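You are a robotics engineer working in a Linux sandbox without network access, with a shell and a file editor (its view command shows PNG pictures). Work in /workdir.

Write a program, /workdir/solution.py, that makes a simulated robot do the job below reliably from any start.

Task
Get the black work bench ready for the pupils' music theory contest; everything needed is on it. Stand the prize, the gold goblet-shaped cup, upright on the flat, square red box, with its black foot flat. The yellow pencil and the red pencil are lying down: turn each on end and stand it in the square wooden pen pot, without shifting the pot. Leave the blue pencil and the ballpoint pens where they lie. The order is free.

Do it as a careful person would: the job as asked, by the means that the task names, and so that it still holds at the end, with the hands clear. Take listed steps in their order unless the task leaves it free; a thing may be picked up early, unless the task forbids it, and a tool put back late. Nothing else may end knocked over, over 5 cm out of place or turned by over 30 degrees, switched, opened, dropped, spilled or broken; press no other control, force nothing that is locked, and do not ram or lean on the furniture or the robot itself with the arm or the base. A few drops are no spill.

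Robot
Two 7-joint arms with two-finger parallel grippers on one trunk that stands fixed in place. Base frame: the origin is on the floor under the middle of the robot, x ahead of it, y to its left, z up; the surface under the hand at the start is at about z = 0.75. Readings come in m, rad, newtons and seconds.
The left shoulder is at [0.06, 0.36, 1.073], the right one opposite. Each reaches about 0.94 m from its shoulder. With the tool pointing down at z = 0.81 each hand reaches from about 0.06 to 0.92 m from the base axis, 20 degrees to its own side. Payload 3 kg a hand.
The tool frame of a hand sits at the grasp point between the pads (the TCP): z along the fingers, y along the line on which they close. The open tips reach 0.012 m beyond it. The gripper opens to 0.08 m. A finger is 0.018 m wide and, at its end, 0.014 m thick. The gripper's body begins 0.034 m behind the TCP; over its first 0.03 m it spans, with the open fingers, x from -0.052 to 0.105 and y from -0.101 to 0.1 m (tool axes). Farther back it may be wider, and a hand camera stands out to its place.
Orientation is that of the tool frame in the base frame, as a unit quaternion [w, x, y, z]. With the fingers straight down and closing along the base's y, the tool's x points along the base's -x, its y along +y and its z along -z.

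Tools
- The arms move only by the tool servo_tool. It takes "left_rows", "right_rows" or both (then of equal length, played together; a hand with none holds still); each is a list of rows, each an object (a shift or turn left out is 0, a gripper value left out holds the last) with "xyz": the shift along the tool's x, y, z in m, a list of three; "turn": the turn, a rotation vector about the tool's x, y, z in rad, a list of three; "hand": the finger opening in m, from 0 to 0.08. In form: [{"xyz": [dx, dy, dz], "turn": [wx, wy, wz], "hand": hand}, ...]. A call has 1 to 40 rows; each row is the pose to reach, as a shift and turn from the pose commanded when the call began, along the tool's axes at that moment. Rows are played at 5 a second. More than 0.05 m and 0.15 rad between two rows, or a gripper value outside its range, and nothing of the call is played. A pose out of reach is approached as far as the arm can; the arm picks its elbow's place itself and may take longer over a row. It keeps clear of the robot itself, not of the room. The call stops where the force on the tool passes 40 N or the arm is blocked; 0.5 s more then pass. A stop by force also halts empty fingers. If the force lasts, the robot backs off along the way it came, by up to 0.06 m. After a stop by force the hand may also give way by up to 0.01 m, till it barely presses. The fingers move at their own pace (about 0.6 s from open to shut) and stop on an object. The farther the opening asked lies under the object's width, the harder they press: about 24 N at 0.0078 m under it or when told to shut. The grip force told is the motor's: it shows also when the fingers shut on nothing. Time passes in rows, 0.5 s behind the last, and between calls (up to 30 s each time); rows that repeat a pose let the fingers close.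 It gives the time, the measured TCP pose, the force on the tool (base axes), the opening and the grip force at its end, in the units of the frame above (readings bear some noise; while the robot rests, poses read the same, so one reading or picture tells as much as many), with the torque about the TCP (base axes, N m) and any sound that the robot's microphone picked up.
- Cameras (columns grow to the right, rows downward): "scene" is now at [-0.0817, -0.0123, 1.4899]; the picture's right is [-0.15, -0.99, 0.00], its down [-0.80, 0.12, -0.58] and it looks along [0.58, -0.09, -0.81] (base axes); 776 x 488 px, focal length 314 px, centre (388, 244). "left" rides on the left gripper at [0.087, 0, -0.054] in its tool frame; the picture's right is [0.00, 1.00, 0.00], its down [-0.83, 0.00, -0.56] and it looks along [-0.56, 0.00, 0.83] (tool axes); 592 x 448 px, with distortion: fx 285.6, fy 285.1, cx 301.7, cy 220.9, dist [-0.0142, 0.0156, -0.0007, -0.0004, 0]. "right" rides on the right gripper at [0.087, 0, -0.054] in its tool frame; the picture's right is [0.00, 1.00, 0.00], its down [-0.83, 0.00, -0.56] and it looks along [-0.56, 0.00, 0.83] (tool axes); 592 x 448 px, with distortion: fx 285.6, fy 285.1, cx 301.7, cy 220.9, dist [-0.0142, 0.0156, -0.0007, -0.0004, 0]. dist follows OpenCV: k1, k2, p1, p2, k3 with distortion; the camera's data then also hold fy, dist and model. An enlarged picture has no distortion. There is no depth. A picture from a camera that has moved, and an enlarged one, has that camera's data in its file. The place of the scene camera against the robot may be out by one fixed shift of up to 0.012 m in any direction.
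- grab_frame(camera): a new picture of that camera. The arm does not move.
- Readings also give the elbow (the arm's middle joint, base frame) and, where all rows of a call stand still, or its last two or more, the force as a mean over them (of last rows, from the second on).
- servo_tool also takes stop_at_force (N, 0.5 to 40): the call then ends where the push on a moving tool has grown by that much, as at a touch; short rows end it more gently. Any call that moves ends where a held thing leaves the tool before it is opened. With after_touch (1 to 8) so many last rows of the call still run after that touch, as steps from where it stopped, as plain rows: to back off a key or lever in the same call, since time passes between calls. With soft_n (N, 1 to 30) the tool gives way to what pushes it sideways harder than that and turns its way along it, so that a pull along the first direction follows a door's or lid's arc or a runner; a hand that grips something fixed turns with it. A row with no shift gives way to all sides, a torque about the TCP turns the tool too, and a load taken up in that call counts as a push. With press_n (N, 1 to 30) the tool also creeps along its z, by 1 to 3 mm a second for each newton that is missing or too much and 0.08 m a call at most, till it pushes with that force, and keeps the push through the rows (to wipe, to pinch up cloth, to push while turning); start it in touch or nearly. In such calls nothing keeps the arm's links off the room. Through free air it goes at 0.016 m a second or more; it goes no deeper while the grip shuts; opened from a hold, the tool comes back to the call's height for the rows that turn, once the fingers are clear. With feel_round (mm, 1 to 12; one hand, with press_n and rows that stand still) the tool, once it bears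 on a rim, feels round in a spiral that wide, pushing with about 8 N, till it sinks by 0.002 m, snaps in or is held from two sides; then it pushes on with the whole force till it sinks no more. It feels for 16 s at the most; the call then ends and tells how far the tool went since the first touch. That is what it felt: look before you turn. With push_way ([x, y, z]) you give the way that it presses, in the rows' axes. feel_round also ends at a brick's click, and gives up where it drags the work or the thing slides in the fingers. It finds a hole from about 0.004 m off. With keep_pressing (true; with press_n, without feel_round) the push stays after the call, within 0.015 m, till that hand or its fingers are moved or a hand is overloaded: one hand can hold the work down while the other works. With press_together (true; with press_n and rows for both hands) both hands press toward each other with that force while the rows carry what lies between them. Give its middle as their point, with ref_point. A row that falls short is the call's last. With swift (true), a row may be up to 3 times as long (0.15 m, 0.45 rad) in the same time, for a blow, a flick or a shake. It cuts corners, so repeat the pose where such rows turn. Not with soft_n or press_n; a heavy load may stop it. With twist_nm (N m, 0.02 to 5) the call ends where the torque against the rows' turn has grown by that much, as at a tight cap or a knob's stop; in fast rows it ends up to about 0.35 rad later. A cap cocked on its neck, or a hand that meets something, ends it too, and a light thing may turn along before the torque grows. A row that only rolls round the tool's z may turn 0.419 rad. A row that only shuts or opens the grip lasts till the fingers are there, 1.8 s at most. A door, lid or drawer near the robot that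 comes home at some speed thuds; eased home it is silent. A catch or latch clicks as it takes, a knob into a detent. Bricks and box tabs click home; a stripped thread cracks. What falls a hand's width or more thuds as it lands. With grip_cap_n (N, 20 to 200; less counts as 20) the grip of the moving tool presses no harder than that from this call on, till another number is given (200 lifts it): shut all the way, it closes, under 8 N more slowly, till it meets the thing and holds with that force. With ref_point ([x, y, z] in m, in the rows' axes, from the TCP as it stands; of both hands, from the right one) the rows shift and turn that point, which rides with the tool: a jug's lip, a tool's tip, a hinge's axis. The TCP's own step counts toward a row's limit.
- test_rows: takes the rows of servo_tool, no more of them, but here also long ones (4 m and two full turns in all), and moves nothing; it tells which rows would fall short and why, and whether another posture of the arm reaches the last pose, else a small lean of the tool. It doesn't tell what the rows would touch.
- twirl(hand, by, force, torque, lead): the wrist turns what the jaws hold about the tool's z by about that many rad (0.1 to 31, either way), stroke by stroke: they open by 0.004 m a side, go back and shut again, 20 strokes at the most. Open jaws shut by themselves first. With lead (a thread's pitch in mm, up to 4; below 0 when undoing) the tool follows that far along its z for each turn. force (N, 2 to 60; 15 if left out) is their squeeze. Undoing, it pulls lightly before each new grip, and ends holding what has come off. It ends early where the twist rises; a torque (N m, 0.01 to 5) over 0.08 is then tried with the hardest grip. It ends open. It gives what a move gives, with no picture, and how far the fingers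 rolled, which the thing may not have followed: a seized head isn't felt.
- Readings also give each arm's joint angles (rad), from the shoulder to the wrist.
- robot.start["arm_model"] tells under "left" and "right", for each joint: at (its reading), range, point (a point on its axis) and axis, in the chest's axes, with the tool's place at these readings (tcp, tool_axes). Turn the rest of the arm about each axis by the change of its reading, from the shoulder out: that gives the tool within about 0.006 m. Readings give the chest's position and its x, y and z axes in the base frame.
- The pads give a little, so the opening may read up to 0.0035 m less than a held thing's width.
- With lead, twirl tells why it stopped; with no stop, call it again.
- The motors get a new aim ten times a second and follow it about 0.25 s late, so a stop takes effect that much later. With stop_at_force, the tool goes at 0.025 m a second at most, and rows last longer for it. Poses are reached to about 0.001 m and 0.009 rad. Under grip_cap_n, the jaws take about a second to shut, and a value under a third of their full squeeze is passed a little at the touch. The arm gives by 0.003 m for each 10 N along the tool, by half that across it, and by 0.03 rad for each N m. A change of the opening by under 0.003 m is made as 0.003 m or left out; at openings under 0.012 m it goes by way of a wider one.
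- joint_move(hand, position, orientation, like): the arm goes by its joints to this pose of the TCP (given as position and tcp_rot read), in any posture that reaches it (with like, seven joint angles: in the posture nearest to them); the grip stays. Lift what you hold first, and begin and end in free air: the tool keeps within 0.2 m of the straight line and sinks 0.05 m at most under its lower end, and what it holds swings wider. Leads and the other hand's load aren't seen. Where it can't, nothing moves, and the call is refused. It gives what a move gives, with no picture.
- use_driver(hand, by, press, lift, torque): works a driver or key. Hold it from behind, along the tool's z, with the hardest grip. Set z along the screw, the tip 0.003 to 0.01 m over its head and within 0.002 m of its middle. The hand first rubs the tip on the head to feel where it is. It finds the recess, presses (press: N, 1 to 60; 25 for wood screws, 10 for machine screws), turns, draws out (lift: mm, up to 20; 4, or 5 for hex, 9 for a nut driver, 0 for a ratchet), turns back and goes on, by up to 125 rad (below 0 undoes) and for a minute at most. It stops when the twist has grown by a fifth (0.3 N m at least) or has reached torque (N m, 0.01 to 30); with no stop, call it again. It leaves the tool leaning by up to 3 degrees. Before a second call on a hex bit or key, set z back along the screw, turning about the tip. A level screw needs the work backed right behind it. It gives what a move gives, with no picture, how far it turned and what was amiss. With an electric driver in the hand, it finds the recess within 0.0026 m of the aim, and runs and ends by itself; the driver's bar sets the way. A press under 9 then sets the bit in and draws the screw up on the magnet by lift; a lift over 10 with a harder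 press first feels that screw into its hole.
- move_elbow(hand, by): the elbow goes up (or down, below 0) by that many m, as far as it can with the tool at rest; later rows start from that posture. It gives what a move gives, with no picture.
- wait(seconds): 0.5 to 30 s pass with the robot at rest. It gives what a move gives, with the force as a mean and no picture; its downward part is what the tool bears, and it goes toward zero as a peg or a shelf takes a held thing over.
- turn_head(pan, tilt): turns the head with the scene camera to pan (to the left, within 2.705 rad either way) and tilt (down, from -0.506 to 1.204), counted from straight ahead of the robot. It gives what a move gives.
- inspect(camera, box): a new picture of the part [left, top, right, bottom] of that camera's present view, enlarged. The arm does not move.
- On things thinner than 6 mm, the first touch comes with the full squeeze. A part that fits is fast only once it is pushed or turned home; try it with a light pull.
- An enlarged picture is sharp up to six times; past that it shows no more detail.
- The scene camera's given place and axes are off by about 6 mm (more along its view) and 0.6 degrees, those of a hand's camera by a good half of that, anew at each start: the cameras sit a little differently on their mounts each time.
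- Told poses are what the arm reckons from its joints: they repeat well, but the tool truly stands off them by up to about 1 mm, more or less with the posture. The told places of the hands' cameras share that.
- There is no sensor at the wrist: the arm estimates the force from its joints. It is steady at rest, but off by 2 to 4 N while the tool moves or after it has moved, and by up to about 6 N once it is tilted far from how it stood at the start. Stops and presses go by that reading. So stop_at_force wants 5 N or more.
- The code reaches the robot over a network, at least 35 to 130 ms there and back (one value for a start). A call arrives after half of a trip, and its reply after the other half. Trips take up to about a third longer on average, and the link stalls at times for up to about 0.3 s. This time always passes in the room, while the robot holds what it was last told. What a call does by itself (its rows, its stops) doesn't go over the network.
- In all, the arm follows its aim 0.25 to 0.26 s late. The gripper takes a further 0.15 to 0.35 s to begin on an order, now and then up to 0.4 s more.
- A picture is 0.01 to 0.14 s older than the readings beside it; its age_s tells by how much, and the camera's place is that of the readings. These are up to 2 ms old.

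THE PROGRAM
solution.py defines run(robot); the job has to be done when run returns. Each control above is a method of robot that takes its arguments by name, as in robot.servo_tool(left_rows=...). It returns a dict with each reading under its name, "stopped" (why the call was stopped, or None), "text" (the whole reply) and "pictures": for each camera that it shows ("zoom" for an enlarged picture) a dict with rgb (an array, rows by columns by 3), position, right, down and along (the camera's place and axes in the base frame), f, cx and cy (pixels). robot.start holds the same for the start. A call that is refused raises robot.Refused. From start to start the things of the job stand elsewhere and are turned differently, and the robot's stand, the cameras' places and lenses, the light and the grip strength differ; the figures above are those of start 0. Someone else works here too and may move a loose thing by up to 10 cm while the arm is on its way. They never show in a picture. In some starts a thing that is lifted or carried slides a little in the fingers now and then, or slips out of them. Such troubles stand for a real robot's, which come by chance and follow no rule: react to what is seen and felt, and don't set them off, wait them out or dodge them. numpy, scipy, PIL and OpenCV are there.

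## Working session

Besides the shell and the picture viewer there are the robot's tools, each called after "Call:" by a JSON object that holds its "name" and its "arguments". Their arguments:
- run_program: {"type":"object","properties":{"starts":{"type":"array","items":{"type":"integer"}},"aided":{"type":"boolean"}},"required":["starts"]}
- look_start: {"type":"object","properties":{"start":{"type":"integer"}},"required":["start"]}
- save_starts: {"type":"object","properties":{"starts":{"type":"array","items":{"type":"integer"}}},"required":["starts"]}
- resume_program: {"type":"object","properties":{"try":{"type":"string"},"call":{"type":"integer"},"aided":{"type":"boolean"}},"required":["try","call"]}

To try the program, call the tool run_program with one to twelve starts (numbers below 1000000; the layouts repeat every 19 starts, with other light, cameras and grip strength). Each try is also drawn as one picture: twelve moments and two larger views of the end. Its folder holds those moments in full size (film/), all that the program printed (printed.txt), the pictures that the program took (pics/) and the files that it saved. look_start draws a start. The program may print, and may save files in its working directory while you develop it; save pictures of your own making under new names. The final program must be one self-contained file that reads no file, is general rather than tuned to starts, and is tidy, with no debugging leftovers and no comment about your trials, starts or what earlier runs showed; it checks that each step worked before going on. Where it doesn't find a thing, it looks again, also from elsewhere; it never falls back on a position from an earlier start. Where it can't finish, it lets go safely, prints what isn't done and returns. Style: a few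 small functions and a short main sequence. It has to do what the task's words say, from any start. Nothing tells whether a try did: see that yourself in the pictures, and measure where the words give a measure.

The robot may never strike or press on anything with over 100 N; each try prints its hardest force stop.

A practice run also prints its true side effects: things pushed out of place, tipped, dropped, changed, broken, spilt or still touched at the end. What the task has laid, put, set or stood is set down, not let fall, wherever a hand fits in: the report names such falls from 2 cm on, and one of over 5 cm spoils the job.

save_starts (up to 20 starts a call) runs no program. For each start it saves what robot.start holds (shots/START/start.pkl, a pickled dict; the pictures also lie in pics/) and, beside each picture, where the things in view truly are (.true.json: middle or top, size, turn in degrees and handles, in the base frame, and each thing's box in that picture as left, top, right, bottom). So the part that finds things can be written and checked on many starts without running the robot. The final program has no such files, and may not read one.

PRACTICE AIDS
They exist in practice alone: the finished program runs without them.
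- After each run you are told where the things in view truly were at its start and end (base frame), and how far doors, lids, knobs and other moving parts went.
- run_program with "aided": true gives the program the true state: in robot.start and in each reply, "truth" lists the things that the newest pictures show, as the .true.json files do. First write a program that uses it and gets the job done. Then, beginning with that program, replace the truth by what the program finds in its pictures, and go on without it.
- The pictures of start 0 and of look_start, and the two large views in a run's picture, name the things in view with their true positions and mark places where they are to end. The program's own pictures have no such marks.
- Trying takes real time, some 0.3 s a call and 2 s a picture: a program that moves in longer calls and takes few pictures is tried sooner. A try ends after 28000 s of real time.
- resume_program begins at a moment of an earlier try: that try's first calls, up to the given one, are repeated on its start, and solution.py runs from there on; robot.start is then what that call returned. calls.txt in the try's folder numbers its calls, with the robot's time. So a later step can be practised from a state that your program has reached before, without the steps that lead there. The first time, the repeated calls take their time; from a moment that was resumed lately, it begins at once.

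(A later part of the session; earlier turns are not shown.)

Call:
{"name": "run_program", "arguments": {"starts": [90041,90042,90043,90044,90045,90046,90047,90048,90049,90050]}}

```text
start 90041: the program ran to its end; ended at 403 s after 248 calls; force stops 0; side effects: none; picture: runs/067_start90041/film.png
truly, at the start (base frame, m): cup trophy middle [0.576, -0.12, 0.85], turned 92.0 degrees; medal box middle [0.609, -0.304, 0.767], turned -135.0 degrees; pencil middle [0.76, 0.202, 0.754], turned -6.0 degrees; pen pot top [0.59, 0.08, 0.755], turned 0.0 degrees; pencil middle [0.76, 0.167, 0.754], turned -2.0 degrees; pen pot middle [0.59, 0.08, 0.795], turned 0.0 degrees; battery tester test key middle [0.713, -0.17, 0.774], slid to -0.0 (shut 0.0, open 0.003); mobile phone home key middle [0.716, -0.307, 0.759], slid to -0.0 (shut 0.0, open 0.001); pencil middle [0.76, 0.132, 0.754], turned 2.0 degrees; battery tester middle [0.748, -0.17, 0.761], turned -90.0 degrees; battery tester bay spring middle [0.78, -0.145, 0.768], slid to -0.0 (shut 0.0, open 0.003); air conditioner remote battery cover middle [0.704, -0.01, 0.78], turned to 0.0 degrees (shut 0.0, open 115.0); mobile phone middle [0.78, -0.3, 0.754], turned -84.0 degrees; air conditioner remote cooler key middle [0.752, 0.006, 0.774], slid to -0.0 (shut 0.0, open 0.003); label printer power key middle [0.724, -0.444, 0.776], slid to -0.0 (shut 0.0, open 0.003); air conditioner remote warmer key middle [0.776, 0.006, 0.774], slid to -0.0 (shut 0.0, open 0.003)
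truly, at the end (base frame, m): cup trophy middle [0.607, -0.304, 0.885], turned 92.0 degrees; medal box middle [0.609, -0.304, 0.767], turned -135.0 degrees; pencil middle [0.557, 0.113, 0.835], turned -56.0 degrees; pen pot top [0.59, 0.08, 0.755], turned 0.0 degrees; pencil middle [0.623, 0.113, 0.835], turned -122.0 degrees; label printer power key middle [0.724, -0.444, 0.776], slid to -0.0 (shut 0.0, open 0.003); label printer letter z key middle [0.749, -0.442, 0.776], slid to -0.0 (shut 0.0, open 0.003); label printer letter a key middle [0.767, -0.437, 0.776], slid to -0.0 (shut 0.0, open 0.003); mobile phone home key middle [0.716, -0.307, 0.759], slid to -0.0 (shut 0.0, open 0.001); label printer letter q key middle [0.785, -0.432, 0.776], slid to -0.0 (shut 0.0, open 0.003); label printer clear key middle [0.724, -0.49, 0.776], slid to -0.0 (shut 0.0, open 0.003); mobile phone middle [0.78, -0.3, 0.754], turned -84.0 degrees; battery tester test key middle [0.713, -0.17, 0.774], slid to -0.0 (shut 0.0, open 0.003); label printer battery cover middle [0.851, -0.455, 0.782], turned to 0.0 degrees (shut 0.0, open 115.0); label printer print key middle [0.724, -0.565, 0.776], slid to -0.0 (shut 0.0, open 0.003); label printer middle [0.812, -0.51, 0.771], turned -90.0 degrees
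truly, parts that move: battery tester test key slides from 0 (shut) to 3 (open) mm: -0 at the start, -0 to -0 on the way, -0 at the end; mobile phone home key slides from 0 (shut) to 1 (open) mm: -0 at the start, -0 to -0 on the way, -0 at the end; battery tester bay spring slides from 0 (shut) to 3 (open) mm: -0 at the start, -0 to -0 on the way, -0 at the end; air conditioner remote battery cover turns from 0 (shut) to 115 (open) degrees: 0 at the start, 0 to 0 on the way, 0 at the end; air conditioner remote cooler key slides from 0 (shut) to 3 (open) mm: -0 at the start, -0 to -0 on the way, -0 at the end; label printer power key slides from 0 (shut) to 3 (open) mm: -0 at the start, -0 to -0 on the way, -0 at the end; air conditioner remote warmer key slides from 0 (shut) to 3 (open) mm: -0 at the start, -0 to -0 on the way, -0 at the end; air conditioner remote timer key slides from 0 (shut) to 3 (open) mm: -0 at the start, -0 to -0 on the way, -0 at the end
While placing the yellow pencil: the planned grasp no longer fits the yellow pencil
While placing the yellow pencil: stopped in row 17 (left hand): the held thing left the tool; the commanded pose is now the measured one
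While placing the yellow pencil: stopped in row 19 (left hand): the held thing left the tool; the commanded pose is now the measured one
All in place.

start 90042: the program ran to its end; ended at 259 s after 161 calls; force stops 0; side effects: none; picture: runs/067_start90042/film.png
truly, at the start (base frame, m): cup trophy middle [0.494, -0.011, 0.85], turned -154.0 degrees; medal box middle [0.541, -0.335, 0.767], turned 4.0 degrees; pencil middle [0.76, 0.252, 0.754], turned -6.0 degrees; pen pot top [0.59, 0.13, 0.755], turned 0.0 degrees; pencil middle [0.76, 0.217, 0.754], turned -2.0 degrees; pen pot middle [0.59, 0.13, 0.795], turned 0.0 degrees; mobile phone home key middle [0.716, -0.257, 0.759], slid to -0.0 (shut 0.0, open 0.001); battery tester test key middle [0.713, -0.12, 0.774], slid to -0.0 (shut 0.0, open 0.003); label printer power key middle [0.724, -0.394, 0.776], slid to -0.0 (shut 0.0, open 0.003); battery tester middle [0.748, -0.12, 0.761], turned -90.0 degrees; label printer letter z key middle [0.749, -0.392, 0.776], slid to -0.0 (shut 0.0, open 0.003); mobile phone middle [0.78, -0.25, 0.754], turned -84.0 degrees; label printer letter a key middle [0.767, -0.387, 0.776], slid to -0.0 (shut 0.0, open 0.003); label printer letter x key middle [0.749, -0.409, 0.776], slid to -0.0 (shut 0.0, open 0.003); label printer letter q key middle [0.785, -0.382, 0.776], slid to -0.0 (shut 0.0, open 0.003); label printer letter s key middle [0.767, -0.404, 0.776], slid to -0.0 (shut 0.0, open 0.003)
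truly, at the end (base frame, m): cup trophy middle [0.538, -0.335, 0.885], turned -154.0 degrees; medal box middle [0.541, -0.335, 0.767], turned 4.0 degrees; pencil middle [0.557, 0.163, 0.835], turned -54.0 degrees; pencil middle [0.623, 0.163, 0.835], turned -129.0 degrees; label printer power key middle [0.724, -0.394, 0.776], slid to -0.0 (shut 0.0, open 0.003); label printer letter z key middle [0.749, -0.392, 0.776], slid to -0.0 (shut 0.0, open 0.003); label printer letter x key middle [0.749, -0.409, 0.776], slid to -0.0 (shut 0.0, open 0.003); label printer clear key middle [0.724, -0.44, 0.776], slid to -0.0 (shut 0.0, open 0.003); label printer letter a key middle [0.767, -0.387, 0.776], slid to -0.0 (shut 0.0, open 0.003); label printer letter c key middle [0.749, -0.426, 0.776], slid to -0.0 (shut 0.0, open 0.003); label printer letter s key middle [0.767, -0.404, 0.776], slid to -0.0 (shut 0.0, open 0.003); label printer letter v key middle [0.749, -0.443, 0.776], slid to -0.0 (shut 0.0, open 0.003); label printer letter d key middle [0.767, -0.421, 0.776], slid to -0.0 (shut 0.0, open 0.003); label printer letter q key middle [0.785, -0.382, 0.776], slid to -0.0 (shut 0.0, open 0.003); label printer letter w key middle [0.785, -0.399, 0.776], slid to -0.0 (shut 0.0, open 0.003); label printer letter f key middle [0.767, -0.438, 0.776], slid to -0.0 (shut 0.0, open 0.003)
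truly, parts that move: mobile phone home key slides from 0 (shut) to 1 (open) mm: -0 at the start, -0 to -0 on the way, -0 at the end; battery tester test key slides from 0 (shut) to 3 (open) mm: -0 at the start, -0 to -0 on the way, -0 at the end; label printer power key slides from 0 (shut) to 3 (open) mm: -0 at the start, -0 to -0 on the way, -0 at the end; label printer letter z key slides from 0 (shut) to 3 (open) mm: -0 at the start, -0 to -0 on the way, -0 at the end; label printer letter a key slides from 0 (shut) to 3 (open) mm: -0 at the start, -0 to -0 on the way, -0 at the end; label printer letter x key slides from 0 (shut) to 3 (open) mm: -0 at the start, -0 to -0 on the way, -0 at the end; label printer letter q key slides from 0 (shut) to 3 (open) mm: -0 at the start, -0 to -0 on the way, -0 at the end; label printer letter s key slides from 0 (shut) to 3 (open) mm: -0 at the start, -0 to -0 on the way, -0 at the end
While placing the yellow pencil: the planned grasp no longer fits the yellow pencil
All in place.

start 90043: the program ran to its end; ended at 424 s after 264 calls; force stops 0; side effects: none; picture: runs/067_start90043/film.png
truly, at the start (base frame, m): cup trophy middle [0.625, -0.112, 0.85], turned -175.0 degrees; medal box middle [0.455, -0.067, 0.767], turned 70.0 degrees; pencil middle [0.76, 0.152, 0.754], turned -6.0 degrees; pencil middle [0.76, 0.117, 0.754], turned -2.0 degrees; battery tester test key middle [0.713, -0.22, 0.774], slid to -0.0 (shut 0.0, open 0.003); pen pot middle [0.59, 0.03, 0.795], turned 0.0 degrees; air conditioner remote battery cover middle [0.704, -0.06, 0.78], turned to 0.0 degrees (shut 0.0, open 115.0); battery tester middle [0.748, -0.22, 0.761], turned -90.0 degrees; air conditioner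 remote timer key middle [0.752, -0.076, 0.774], slid to -0.0 (shut 0.0, open 0.003); air conditioner remote swing key middle [0.776, -0.076, 0.774], slid to -0.0 (shut 0.0, open 0.003); air conditioner remote cooler key middle [0.752, -0.044, 0.774], slid to -0.0 (shut 0.0, open 0.003); mobile phone home key middle [0.716, -0.357, 0.759], slid to -0.0 (shut 0.0, open 0.001); air conditioner remote mode key middle [0.8, -0.076, 0.774], slid to -0.0 (shut 0.0, open 0.003); air conditioner remote warmer key middle [0.776, -0.044, 0.774], slid to -0.0 (shut 0.0, open 0.003); air conditioner remote middle [0.77, -0.06, 0.761], turned -90.0 degrees; air conditioner remote power key middle [0.8, -0.044, 0.774], slid to -0.0 (shut 0.0, open 0.003)
truly, at the end (base frame, m): cup trophy middle [0.455, -0.067, 0.885], turned -175.0 degrees; medal box middle [0.455, -0.067, 0.767], turned 70.0 degrees; pencil middle [0.559, 0.063, 0.835], turned -60.0 degrees; pencil middle [0.621, 0.063, 0.835], turned -109.0 degrees; mobile phone home key middle [0.716, -0.357, 0.759], slid to -0.0 (shut 0.0, open 0.001); label printer power key middle [0.724, -0.494, 0.776], slid to -0.0 (shut 0.0, open 0.003); battery tester test key middle [0.713, -0.22, 0.774], slid to -0.0 (shut 0.0, open 0.003); mobile phone middle [0.78, -0.35, 0.754], turned -84.0 degrees; label printer clear key middle [0.724, -0.54, 0.776], slid to -0.0 (shut 0.0, open 0.003); battery tester middle [0.748, -0.22, 0.761], turned -90.0 degrees; battery tester bay spring middle [0.78, -0.195, 0.768], slid to -0.0 (shut 0.0, open 0.003); label printer battery cover middle [0.851, -0.505, 0.782], turned to 0.0 degrees (shut 0.0, open 115.0); headphones middle [0.622, 0.595, 0.77], turned 100.0 degrees; label printer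 middle [0.812, -0.56, 0.771], turned -90.0 degrees
truly, parts that move: battery tester test key slides from 0 (shut) to 3 (open) mm: -0 at the start, -0 to -0 on the way, -0 at the end; air conditioner remote battery cover turns from 0 (shut) to 115 (open) degrees: 0 at the start, 0 to 0 on the way, 0 at the end; air conditioner remote timer key slides from 0 (shut) to 3 (open) mm: -0 at the start, -0 to -0 on the way, -0 at the end; air conditioner remote swing key slides from 0 (shut) to 3 (open) mm: -0 at the start, -0 to -0 on the way, -0 at the end; air conditioner remote cooler key slides from 0 (shut) to 3 (open) mm: -0 at the start, -0 to -0 on the way, -0 at the end; mobile phone home key slides from 0 (shut) to 1 (open) mm: -0 at the start, -0 to -0 on the way, -0 at the end; air conditioner remote mode key slides from 0 (shut) to 3 (open) mm: -0 at the start, -0 to -0 on the way, -0 at the end; air conditioner remote warmer key slides from 0 (shut) to 3 (open) mm: -0 at the start, -0 to -0 on the way, -0 at the end
While placing the red pencil: the planned grasp no longer fits the red pencil
While placing the red pencil: no grasp on the red pencil has room and is in reach
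While placing the yellow pencil: stopped in row 17 (left hand): the held thing left the tool; the commanded pose is now the measured one
All in place.

start 90044: the program ran to its end; ended at 210 s after 143 calls; force stops 0; side effects: none; picture: runs/067_start90044/film.png
truly, at the start (base frame, m): cup trophy middle [0.576, -0.104, 0.85], turned -153.0 degrees; medal box middle [0.508, -0.267, 0.767], turned 85.0 degrees; pencil middle [0.76, 0.152, 0.754], turned -6.0 degrees; pencil middle [0.76, 0.117, 0.754], turned -2.0 degrees; battery tester test key middle [0.713, -0.22, 0.774], slid to -0.0 (shut 0.0, open 0.003); pen pot middle [0.59, 0.03, 0.795], turned 0.0 degrees; battery tester middle [0.748, -0.22, 0.761], turned -90.0 degrees; mobile phone home key middle [0.716, -0.357, 0.759], slid to -0.0 (shut 0.0, open 0.001); battery tester bay spring middle [0.78, -0.195, 0.768], slid to -0.0 (shut 0.0, open 0.003); mobile phone middle [0.78, -0.35, 0.754], turned -84.0 degrees; air conditioner remote battery cover middle [0.704, -0.06, 0.78], turned to 0.0 degrees (shut 0.0, open 115.0); air conditioner remote timer key middle [0.752, -0.076, 0.774], slid to -0.0 (shut 0.0, open 0.003); pencil middle [0.76, 0.082, 0.754], turned 2.0 degrees; air conditioner remote swing key middle [0.776, -0.076, 0.774], slid to -0.0 (shut 0.0, open 0.003); label printer power key middle [0.724, -0.494, 0.776], slid to -0.0 (shut 0.0, open 0.003); air conditioner remote cooler key middle [0.752, -0.044, 0.774], slid to -0.0 (shut 0.0, open 0.003)
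truly, at the end (base frame, m): cup trophy middle [0.505, -0.266, 0.885], turned -153.0 degrees; medal box middle [0.508, -0.267, 0.767], turned 85.0 degrees; pencil middle [0.623, 0.058, 0.835], turned -164.0 degrees; pencil middle [0.623, -0.003, 0.835], turned 129.0 degrees; mobile phone home key middle [0.716, -0.357, 0.759], slid to -0.0 (shut 0.0, open 0.001); label printer power key middle [0.724, -0.494, 0.776], slid to -0.0 (shut 0.0, open 0.003); battery tester test key middle [0.713, -0.22, 0.774], slid to -0.0 (shut 0.0, open 0.003); mobile phone middle [0.78, -0.35, 0.754], turned -84.0 degrees; label printer clear key middle [0.724, -0.54, 0.776], slid to -0.0 (shut 0.0, open 0.003); battery tester middle [0.748, -0.22, 0.761], turned -90.0 degrees; battery tester bay spring middle [0.78, -0.195, 0.768], slid to -0.0 (shut 0.0, open 0.003); label printer battery cover middle [0.851, -0.505, 0.782], turned to 0.0 degrees (shut 0.0, open 115.0); headphones middle [0.622, 0.595, 0.77], turned 100.0 degrees; label printer print key middle [0.724, -0.615, 0.776], slid to -0.0 (shut 0.0, open 0.003); label printer middle [0.812, -0.56, 0.771], turned -90.0 degrees
truly, parts that move: battery tester test key slides from 0 (shut) to 3 (open) mm: -0 at the start, -0 to -0 on the way, -0 at the end; mobile phone home key slides from 0 (shut) to 1 (open) mm: -0 at the start, -0 to -0 on the way, -0 at the end; battery tester bay spring slides from 0 (shut) to 3 (open) mm: -0 at the start, -0 to -0 on the way, -0 at the end; air conditioner remote battery cover turns from 0 (shut) to 115 (open) degrees: 0 at the start, 0 to 0 on the way, 0 at the end; air conditioner remote timer key slides from 0 (shut) to 3 (open) mm: -0 at the start, -0 to -0 on the way, -0 at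 the end; air conditioner remote swing key slides from 0 (shut) to 3 (open) mm: -0 at the start, -0 to -0 on the way, -0 at the end; label printer power key slides from 0 (shut) to 3 (open) mm: -0 at the start, -0 to -0 on the way, -0 at the end; air conditioner remote cooler key slides from 0 (shut) to 3 (open) mm: -0 at the start, -0 to -0 on the way, -0 at the end
All in place.

start 90045: the program ran to its end; ended at 212 s after 133 calls; force stops 0; side effects: none; picture: runs/067_start90045/film.png
truly, at the start (base frame, m): cup trophy middle [0.652, -0.22, 0.85], turned -108.0 degrees; medal box middle [0.491, -0.254, 0.767], turned -3.0 degrees; pencil middle [0.81, 0.252, 0.754], turned -6.0 degrees; pencil middle [0.81, 0.217, 0.754], turned -2.0 degrees; pen pot middle [0.64, 0.13, 0.795], turned 0.0 degrees; battery tester test key middle [0.763, -0.12, 0.774], slid to -0.0 (shut 0.0, open 0.003); battery tester middle [0.798, -0.12, 0.761], turned -90.0 degrees; pencil middle [0.81, 0.182, 0.754], turned 2.0 degrees; air conditioner remote battery cover middle [0.754, 0.04, 0.78], turned to 0.0 degrees (shut 0.0, open 115.0); label printer power key middle [0.774, -0.394, 0.776], slid to -0.0 (shut 0.0, open 0.003); mobile phone middle [0.83, -0.25, 0.754], turned -84.0 degrees; label printer letter z key middle [0.799, -0.392, 0.776], slid to -0.0 (shut 0.0, open 0.003); label printer letter a key middle [0.817, -0.387, 0.776], slid to -0.0 (shut 0.0, open 0.003); label printer letter x key middle [0.799, -0.409, 0.776], slid to -0.0 (shut 0.0, open 0.003); air conditioner remote cooler key middle [0.802, 0.056, 0.774], slid to -0.0 (shut 0.0, open 0.003); label printer clear key middle [0.774, -0.44, 0.776], slid to -0.0 (shut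 0.0, open 0.003)
truly, at the end (base frame, m): cup trophy middle [0.489, -0.253, 0.885], turned -108.0 degrees; medal box middle [0.491, -0.254, 0.767], turned -3.0 degrees; pencil middle [0.607, 0.163, 0.835], turned -52.0 degrees; pencil middle [0.673, 0.163, 0.835], turned -130.0 degrees; label printer power key middle [0.774, -0.394, 0.776], slid to -0.0 (shut 0.0, open 0.003); label printer clear key middle [0.774, -0.44, 0.776], slid to -0.0 (shut 0.0, open 0.003); label printer letter z key middle [0.799, -0.392, 0.776], slid to -0.0 (shut 0.0, open 0.003); label printer letter x key middle [0.799, -0.409, 0.776], slid to -0.0 (shut 0.0, open 0.003); label printer letter c key middle [0.799, -0.426, 0.776], slid to -0.0 (shut 0.0, open 0.003); label printer letter a key middle [0.817, -0.387, 0.776], slid to -0.0 (shut 0.0, open 0.003); label printer letter v key middle [0.799, -0.443, 0.776], slid to -0.0 (shut 0.0, open 0.003); label printer letter s key middle [0.817, -0.404, 0.776], slid to -0.0 (shut 0.0, open 0.003); label printer letter d key middle [0.817, -0.421, 0.776], slid to -0.0 (shut 0.0, open 0.003); label printer letter f key middle [0.817, -0.438, 0.776], slid to -0.0 (shut 0.0, open 0.003); label printer letter q key middle [0.835, -0.382, 0.776], slid to -0.0 (shut 0.0, open 0.003); label printer letter w key middle [0.835, -0.399, 0.776], slid to -0.0 (shut 0.0, open 0.003)
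truly, parts that move: battery tester test key slides from 0 (shut) to 3 (open) mm: -0 at the start, -0 to -0 on the way, -0 at the end; air conditioner remote battery cover turns from 0 (shut) to 115 (open) degrees: 0 at the start, 0 to 0 on the way, 0 at the end; label printer power key slides from 0 (shut) to 3 (open) mm: -0 at the start, -0 to -0 on the way, -0 at the end; label printer letter z key slides from 0 (shut) to 3 (open) mm: -0 at the start, -0 to -0 on the way, -0 at the end; label printer letter a key slides from 0 (shut) to 3 (open) mm: -0 at the start, -0 to -0 on the way, -0 at the end; label printer letter x key slides from 0 (shut) to 3 (open) mm: -0 at the start, -0 to -0 on the way, -0 at the end; air conditioner remote cooler key slides from 0 (shut) to 3 (open) mm: -0 at the start, -0 to -0 on the way, -0 at the end; label printer clear key slides from 0 (shut) to 3 (open) mm: -0 at the start, -0 to -0 on the way, -0 at the end
All in place.

start 90046: the program ran to its end; ended at 199 s after 129 calls; force stops 0; side effects: none; picture: runs/067_start90046/film.png
truly, at the start (base frame, m): cup trophy middle [0.444, -0.221, 0.85], turned -68.0 degrees; medal box middle [0.608, -0.102, 0.767], turned 148.0 degrees; pencil middle [0.76, 0.202, 0.754], turned -6.0 degrees; pen pot top [0.59, 0.08, 0.755], turned 0.0 degrees; pencil middle [0.76, 0.167, 0.754], turned -2.0 degrees; pen pot middle [0.59, 0.08, 0.795], turned 0.0 degrees; battery tester test key middle [0.713, -0.17, 0.774], slid to -0.0 (shut 0.0, open 0.003); mobile phone home key middle [0.716, -0.307, 0.759], slid to -0.0 (shut 0.0, open 0.001); battery tester middle [0.748, -0.17, 0.761], turned -90.0 degrees; pencil middle [0.76, 0.132, 0.754], turned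 2.0 degrees; air conditioner remote battery cover middle [0.704, -0.01, 0.78], turned to 0.0 degrees (shut 0.0, open 115.0); label printer power key middle [0.724, -0.444, 0.776], slid to -0.0 (shut 0.0, open 0.003); mobile phone middle [0.78, -0.3, 0.754], turned -84.0 degrees; label printer letter z key middle [0.749, -0.442, 0.776], slid to -0.0 (shut 0.0, open 0.003); air conditioner remote timer key middle [0.752, -0.026, 0.774], slid to -0.0 (shut 0.0, open 0.003); air conditioner remote cooler key middle [0.752, 0.006, 0.774], slid to -0.0 (shut 0.0, open 0.003)
truly, at the end (base frame, m): cup trophy middle [0.604, -0.102, 0.885], turned -68.0 degrees; medal box middle [0.608, -0.102, 0.767], turned 148.0 degrees; pencil middle [0.557, 0.113, 0.835], turned -47.0 degrees; pen pot top [0.59, 0.08, 0.755], turned 0.0 degrees; pencil middle [0.623, 0.113, 0.835], turned -141.0 degrees; label printer power key middle [0.724, -0.444, 0.776], slid to -0.0 (shut 0.0, open 0.003); label printer letter z key middle [0.749, -0.442, 0.776], slid to -0.0 (shut 0.0, open 0.003); label printer letter a key middle [0.767, -0.437, 0.776], slid to -0.0 (shut 0.0, open 0.003); mobile phone home key middle [0.716, -0.307, 0.759], slid to -0.0 (shut 0.0, open 0.001); label printer letter q key middle [0.785, -0.432, 0.776], slid to -0.0 (shut 0.0, open 0.003); label printer clear key middle [0.724, -0.49, 0.776], slid to -0.0 (shut 0.0, open 0.003); label printer letter w key middle [0.785, -0.449, 0.776], slid to -0.0 (shut 0.0, open 0.003); mobile phone middle [0.78, -0.3, 0.754], turned -84.0 degrees; battery tester test key middle [0.713, -0.17, 0.774], slid to -0.0 (shut 0.0, open 0.003); label printer battery cover middle [0.851, -0.455, 0.782], turned to 0.0 degrees (shut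 0.0, open 115.0); label printer print key middle [0.724, -0.565, 0.776], slid to -0.0 (shut 0.0, open 0.003)
truly, parts that move: battery tester test key slides from 0 (shut) to 3 (open) mm: -0 at the start, -0 to -0 on the way, -0 at the end; mobile phone home key slides from 0 (shut) to 1 (open) mm: -0 at the start, -0 to -0 on the way, -0 at the end; air conditioner remote battery cover turns from 0 (shut) to 115 (open) degrees: 0 at the start, 0 to 0 on the way, 0 at the end; label printer power key slides from 0 (shut) to 3 (open) mm: -0 at the start, -0 to -0 on the way, -0 at the end; label printer letter z key slides from 0 (shut) to 3 (open) mm: -0 at the start, -0 to -0 on the way, -0 at the end; air conditioner remote timer key slides from 0 (shut) to 3 (open) mm: -0 at the start, -0 to -0 on the way, -0 at the end; air conditioner remote cooler key slides from 0 (shut) to 3 (open) mm: -0 at the start, -0 to -0 on the way, -0 at the end; label printer letter a key slides from 0 (shut) to 3 (open) mm: -0 at the start, -0 to -0 on the way, -0 at the end
All in place.

start 90047: the program ran to its end; ended at 203 s after 130 calls; force stops 0; side effects: none; picture: runs/067_start90047/film.png
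truly, at the start (base frame, m): cup trophy middle [0.559, -0.191, 0.85], turned 151.0 degrees; medal box middle [0.667, -0.356, 0.767], turned 124.0 degrees; pencil middle [0.81, 0.252, 0.754], turned -6.0 degrees; pen pot top [0.64, 0.13, 0.755], turned 0.0 degrees; pencil middle [0.81, 0.217, 0.754], turned -2.0 degrees; pen pot middle [0.64, 0.13, 0.795], turned 0.0 degrees; mobile phone home key middle [0.766, -0.257, 0.759], slid to -0.0 (shut 0.0, open 0.001); battery tester test key middle [0.763, -0.12, 0.774], slid to -0.0 (shut 0.0, open 0.003); label printer power key middle [0.774, -0.394, 0.776], slid to -0.0 (shut 0.0, open 0.003); battery tester middle [0.798, -0.12, 0.761], turned -90.0 degrees; label printer letter z key middle [0.799, -0.392, 0.776], slid to -0.0 (shut 0.0, open 0.003); mobile phone middle [0.83, -0.25, 0.754], turned -84.0 degrees; label printer letter x key middle [0.799, -0.409, 0.776], slid to -0.0 (shut 0.0, open 0.003); label printer letter a key middle [0.817, -0.387, 0.776], slid to -0.0 (shut 0.0, open 0.003); label printer clear key middle [0.774, -0.44, 0.776], slid to -0.0 (shut 0.0, open 0.003); label printer letter c key middle [0.799, -0.426, 0.776], slid to -0.0 (shut 0.0, open 0.003)
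truly, at the end (base frame, m): cup trophy middle [0.668, -0.355, 0.885], turned 152.0 degrees; medal box middle [0.667, -0.356, 0.767], turned 124.0 degrees; pencil middle [0.607, 0.163, 0.835], turned -57.0 degrees; pen pot top [0.64, 0.13, 0.755], turned 0.0 degrees; pencil middle [0.673, 0.163, 0.835], turned -137.0 degrees; label printer power key middle [0.774, -0.394, 0.776], slid to -0.0 (shut 0.0, open 0.003); label printer clear key middle [0.774, -0.44, 0.776], slid to -0.0 (shut 0.0, open 0.003); label printer letter z key middle [0.799, -0.392, 0.776], slid to -0.0 (shut 0.0, open 0.003); label printer letter x key middle [0.799, -0.409, 0.776], slid to -0.0 (shut 0.0, open 0.003); label printer letter c key middle [0.799, -0.426, 0.776], slid to -0.0 (shut 0.0, open 0.003); label printer letter a key middle [0.817, -0.387, 0.776], slid to -0.0 (shut 0.0, open 0.003); label printer letter v key middle [0.799, -0.443, 0.776], slid to -0.0 (shut 0.0, open 0.003); label printer letter s key middle [0.817, -0.404, 0.776], slid to -0.0 (shut 0.0, open 0.003); label printer letter d key middle [0.817, -0.421, 0.776], slid to -0.0 (shut 0.0, open 0.003); label printer letter f key middle [0.817, -0.438, 0.776], slid to -0.0 (shut 0.0, open 0.003); label printer letter q key middle [0.835, -0.382, 0.776], slid to -0.0 (shut 0.0, open 0.003)
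truly, parts that move: mobile phone home key slides from 0 (shut) to 1 (open) mm: -0 at the start, -0 to -0 on the way, -0 at the end; battery tester test key slides from 0 (shut) to 3 (open) mm: -0 at the start, -0 to -0 on the way, -0 at the end; label printer power key slides from 0 (shut) to 3 (open) mm: -0 at the start, -0 to -0 on the way, -0 at the end; label printer letter z key slides from 0 (shut) to 3 (open) mm: -0 at the start, -0 to -0 on the way, -0 at the end; label printer letter x key slides from 0 (shut) to 3 (open) mm: -0 at the start, -0 to -0 on the way, -0 at the end; label printer letter a key slides from 0 (shut) to 3 (open) mm: -0 at the start, -0 to -0 on the way, -0 at the end; label printer clear key slides from 0 (shut) to 3 (open) mm: -0 at the start, -0 to -0 on the way, -0 at the end; label printer letter c key slides from 0 (shut) to 3 (open) mm: -0 at the start, -0 to -0 on the way, -0 at the end
All in place.

start 90048: the program ran to its end; ended at 208 s after 130 calls; force stops 0; side effects: none; picture: runs/067_start90048/film.png
truly, at the start (base frame, m): cup trophy middle [0.422, -0.07, 0.85], turned -131.0 degrees; medal box middle [0.584, -0.435, 0.767], turned -167.0 degrees; pencil middle [0.71, 0.152, 0.754], turned -6.0 degrees; pencil middle [0.71, 0.117, 0.754], turned -2.0 degrees; pen pot middle [0.54, 0.03, 0.795], turned 0.0 degrees; pencil middle [0.71, 0.082, 0.754], turned 2.0 degrees; air conditioner remote battery cover middle [0.654, -0.06, 0.78], turned to 0.0 degrees (shut 0.0, open 115.0); air conditioner remote cooler key middle [0.702, -0.044, 0.774], slid to -0.0 (shut 0.0, open 0.003); battery tester test key middle [0.663, -0.22, 0.774], slid to -0.0 (shut 0.0, open 0.003);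 air conditioner remote warmer key middle [0.726, -0.044, 0.774], slid to -0.0 (shut 0.0, open 0.003); air conditioner remote power key middle [0.75, -0.044, 0.774], slid to -0.0 (shut 0.0, open 0.003); pencil eraser middle [0.87, 0.12, 0.756], turned 20.0 degrees; air conditioner remote timer key middle [0.702, -0.076, 0.774], slid to -0.0 (shut 0.0, open 0.003); air conditioner remote middle [0.72, -0.06, 0.761], turned -90.0 degrees; air conditioner remote swing key middle [0.726, -0.076, 0.774], slid to -0.0 (shut 0.0, open 0.003); mobile phone home key middle [0.666, -0.357, 0.759], slid to -0.0 (shut 0.0, open 0.001)
truly, at the end (base frame, m): cup trophy middle [0.584, -0.433, 0.885], turned -131.0 degrees; medal box middle [0.585, -0.435, 0.767], turned -167.0 degrees; pencil middle [0.507, 0.059, 0.835], turned -23.0 degrees; pencil middle [0.569, 0.063, 0.835], turned -103.0 degrees; mobile phone home key middle [0.666, -0.357, 0.759], slid to -0.0 (shut 0.0, open 0.001); battery tester test key middle [0.663, -0.22, 0.774], slid to -0.0 (shut 0.0, open 0.003); mobile phone middle [0.73, -0.35, 0.754], turned -84.0 degrees; battery tester middle [0.698, -0.22, 0.761], turned -90.0 degrees; label printer clear key middle [0.674, -0.54, 0.776], slid to -0.0 (shut 0.0, open 0.003); label printer battery cover middle [0.801, -0.505, 0.782], turned to 0.0 degrees (shut 0.0, open 115.0); battery tester bay spring middle [0.73, -0.195, 0.768], slid to -0.0 (shut 0.0, open 0.003); label printer middle [0.762, -0.56, 0.771], turned -90.0 degrees; label printer print key middle [0.674, -0.615, 0.776], slid to -0.0 (shut 0.0, open 0.003); headphones middle [0.572, 0.595, 0.77], turned 100.0 degrees
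truly, parts that move: air conditioner remote battery cover turns from 0 (shut) to 115 (open) degrees: 0 at the start, 0 to 0 on the way, 0 at the end; air conditioner remote cooler key slides from 0 (shut) to 3 (open) mm: -0 at the start, -0 to -0 on the way, -0 at the end; battery tester test key slides from 0 (shut) to 3 (open) mm: -0 at the start, -0 to -0 on the way, -0 at the end; air conditioner remote warmer key slides from 0 (shut) to 3 (open) mm: -0 at the start, -0 to -0 on the way, -0 at the end; air conditioner remote power key slides from 0 (shut) to 3 (open) mm: -0 at the start, -0 to -0 on the way, -0 at the end; air conditioner remote timer key slides from 0 (shut) to 3 (open) mm: -0 at the start, -0 to -0 on the way, -0 at the end; air conditioner remote swing key slides from 0 (shut) to 3 (open) mm: -0 at the start, -0 to -0 on the way, -0 at the end; mobile phone home key slides from 0 (shut) to 1 (open) mm: -0 at the start, -0 to -0 on the way, -0 at the end
All in place.

start 90049: the program ran to its end; ended at 202 s after 129 calls; force stops 0; side effects: none; picture: runs/067_start90049/film.png
truly, at the start (base frame, m): cup trophy middle [0.487, -0.071, 0.85], turned -84.0 degrees; medal box middle [0.483, -0.27, 0.767], turned 0.0 degrees; pencil middle [0.71, 0.152, 0.754], turned -6.0 degrees; pen pot top [0.54, 0.03, 0.755], turned 0.0 degrees; pencil middle [0.71, 0.117, 0.754], turned -2.0 degrees; battery tester test key middle [0.663, -0.22, 0.774], slid to -0.0 (shut 0.0, open 0.003); mobile phone home key middle [0.666, -0.357, 0.759], slid to -0.0 (shut 0.0, open 0.001); battery tester middle [0.698, -0.22, 0.761], turned -90.0 degrees; pen pot middle [0.54, 0.03, 0.795], turned 0.0 degrees; battery tester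 bay spring middle [0.73, -0.195, 0.768], slid to -0.0 (shut 0.0, open 0.003); mobile phone middle [0.73, -0.35, 0.754], turned -84.0 degrees; label printer power key middle [0.674, -0.494, 0.776], slid to -0.0 (shut 0.0, open 0.003); label printer letter z key middle [0.699, -0.492, 0.776], slid to -0.0 (shut 0.0, open 0.003); label printer letter a key middle [0.717, -0.487, 0.776], slid to -0.0 (shut 0.0, open 0.003); air conditioner remote battery cover middle [0.654, -0.06, 0.78], turned to 0.0 degrees (shut 0.0, open 115.0); label printer letter x key middle [0.699, -0.509, 0.776], slid to -0.0 (shut 0.0, open 0.003)
truly, at the end (base frame, m): cup trophy middle [0.48, -0.271, 0.885], turned -84.0 degrees; medal box middle [0.483, -0.27, 0.767], turned 0.0 degrees; pencil middle [0.507, 0.063, 0.835], turned -56.0 degrees; pen pot top [0.54, 0.03, 0.755], turned 0.0 degrees; pencil middle [0.573, 0.063, 0.835], turned -121.0 degrees; mobile phone home key middle [0.666, -0.357, 0.759], slid to -0.0 (shut 0.0, open 0.001); label printer power key middle [0.674, -0.494, 0.776], slid to -0.0 (shut 0.0, open 0.003); battery tester test key middle [0.663, -0.22, 0.774], slid to -0.0 (shut 0.0, open 0.003); mobile phone middle [0.73, -0.35, 0.754], turned -84.0 degrees; battery tester middle [0.698, -0.22, 0.761], turned -90.0 degrees; label printer clear key middle [0.674, -0.54, 0.776], slid to -0.0 (shut 0.0, open 0.003); label printer battery cover middle [0.801, -0.505, 0.782], turned to 0.0 degrees (shut 0.0, open 115.0); battery tester bay spring middle [0.73, -0.195, 0.768], slid to -0.0 (shut 0.0, open 0.003); label printer middle [0.762, -0.56, 0.771], turned -90.0 degrees; label printer print key middle [0.674, -0.615, 0.776], slid to -0.0 (shut 0.0, open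 0.003); headphones middle [0.572, 0.595, 0.77], turned 100.0 degrees
truly, parts that move: battery tester test key slides from 0 (shut) to 3 (open) mm: -0 at the start, -0 to -0 on the way, -0 at the end; mobile phone home key slides from 0 (shut) to 1 (open) mm: -0 at the start, -0 to -0 on the way, -0 at the end; battery tester bay spring slides from 0 (shut) to 3 (open) mm: -0 at the start, -0 to -0 on the way, -0 at the end; label printer power key slides from 0 (shut) to 3 (open) mm: -0 at the start, -0 to -0 on the way, -0 at the end; label printer letter z key slides from 0 (shut) to 3 (open) mm: -0 at the start, -0 to -0 on the way, -0 at the end; label printer letter a key slides from 0 (shut) to 3 (open) mm: -0 at the start, -0 to -0 on the way, -0 at the end; air conditioner remote battery cover turns from 0 (shut) to 115 (open) degrees: 0 at the start, 0 to 0 on the way, 0 at the end; label printer letter x key slides from 0 (shut) to 3 (open) mm: -0 at the start, -0 to -0 on the way, -0 at the end
All in place.

start 90050: the program ran to its end; ended at 258 s after 166 calls; force stops 0; side effects: none; picture: runs/067_start90050/film.png
truly, at the start (base frame, m): cup trophy middle [0.447, 0.113, 0.85], turned 156.0 degrees; medal box middle [0.5, -0.151, 0.767], turned -124.0 degrees; pencil middle [0.76, 0.252, 0.754], turned -6.0 degrees; pencil middle [0.76, 0.217, 0.754], turned -2.0 degrees; pen pot middle [0.59, 0.13, 0.795], turned 0.0 degrees; battery tester test key middle [0.713, -0.12, 0.774], slid to -0.0 (shut 0.0, open 0.003); mobile phone home key middle [0.716, -0.257, 0.759], slid to -0.0 (shut 0.0, open 0.001); battery tester middle [0.748, -0.12, 0.761], turned -90.0 degrees; air conditioner remote battery cover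 middle [0.704, 0.04, 0.78], turned to 0.0 degrees (shut 0.0, open 115.0); air conditioner remote timer key middle [0.752, 0.024, 0.774], slid to -0.0 (shut 0.0, open 0.003); mobile phone middle [0.78, -0.25, 0.754], turned -84.0 degrees; air conditioner remote swing key middle [0.776, 0.024, 0.774], slid to -0.0 (shut 0.0, open 0.003); air conditioner remote cooler key middle [0.752, 0.056, 0.774], slid to -0.0 (shut 0.0, open 0.003); label printer power key middle [0.724, -0.394, 0.776], slid to -0.0 (shut 0.0, open 0.003)
truly, at the end (base frame, m): cup trophy middle [0.495, -0.15, 0.885], turned 156.0 degrees; medal box middle [0.5, -0.151, 0.767], turned -124.0 degrees; pencil middle [0.557, 0.163, 0.835], turned -59.0 degrees; pencil middle [0.617, 0.163, 0.834], turned 73.0 degrees; label printer power key middle [0.724, -0.394, 0.776], slid to -0.0 (shut 0.0, open 0.003); label printer letter z key middle [0.749, -0.392, 0.776], slid to -0.0 (shut 0.0, open 0.003); label printer letter x key middle [0.749, -0.409, 0.776], slid to -0.0 (shut 0.0, open 0.003); label printer clear key middle [0.724, -0.44, 0.776], slid to -0.0 (shut 0.0, open 0.003); label printer letter a key middle [0.767, -0.387, 0.776], slid to -0.0 (shut 0.0, open 0.003); label printer letter c key middle [0.749, -0.426, 0.776], slid to -0.0 (shut 0.0, open 0.003); label printer letter s key middle [0.767, -0.404, 0.776], slid to -0.0 (shut 0.0, open 0.003); label printer letter v key middle [0.749, -0.443, 0.776], slid to -0.0 (shut 0.0, open 0.003); label printer letter d key middle [0.767, -0.421, 0.776], slid to -0.0 (shut 0.0, open 0.003); label printer letter q key middle [0.785, -0.382, 0.776], slid to -0.0 (shut 0.0, open 0.003); label printer letter w key middle [0.785, -0.399,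 0.776], slid to -0.0 (shut 0.0, open 0.003); label printer letter f key middle [0.767, -0.438, 0.776], slid to -0.0 (shut 0.0, open 0.003)
truly, parts that move: battery tester test key slides from 0 (shut) to 3 (open) mm: -0 at the start, -0 to -0 on the way, -0 at the end; mobile phone home key slides from 0 (shut) to 1 (open) mm: -0 at the start, -0 to -0 on the way, -0 at the end; air conditioner remote battery cover turns from 0 (shut) to 115 (open) degrees: 0 at the start, 0 to 0 on the way, 0 at the end; air conditioner remote timer key slides from 0 (shut) to 3 (open) mm: -0 at the start, -0 to -0 on the way, -0 at the end; air conditioner remote swing key slides from 0 (shut) to 3 (open) mm: -0 at the start, -0 to -0 on the way, -0 at the end; air conditioner remote cooler key slides from 0 (shut) to 3 (open) mm: -0 at the start, -0 to -0 on the way, -0 at the end; label printer power key slides from 0 (shut) to 3 (open) mm: -0 at the start, -0 to -0 on the way, -0 at the end; label printer letter z key slides from 0 (shut) to 3 (open) mm: -0 at the start, -0 to -0 on the way, -0 at the end
While placing the red pencil: the planned grasp no longer fits the red pencil
All in place.
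```

```bash
cd /workdir && md5sum solution.py dev/final_g.py && wc -l solution.py && ls runs | tail -15 && ls runs/067_start90041
```

```text
18d20a21aac1341f48b4d81b9538778a  solution.py
18d20a21aac1341f48b4d81b9538778a  dev/final_g.py
1025 solution.py
063_start90032
064_start90032
065_start90034
066_start90032
066_start90034
067_start90041
067_start90042
067_start90043
067_start90044
067_start90045
067_start90046
067_start90047
067_start90048
067_start90049
067_start90050
calls.txt
film
film.png
pics
printed.txt
solution.py
```

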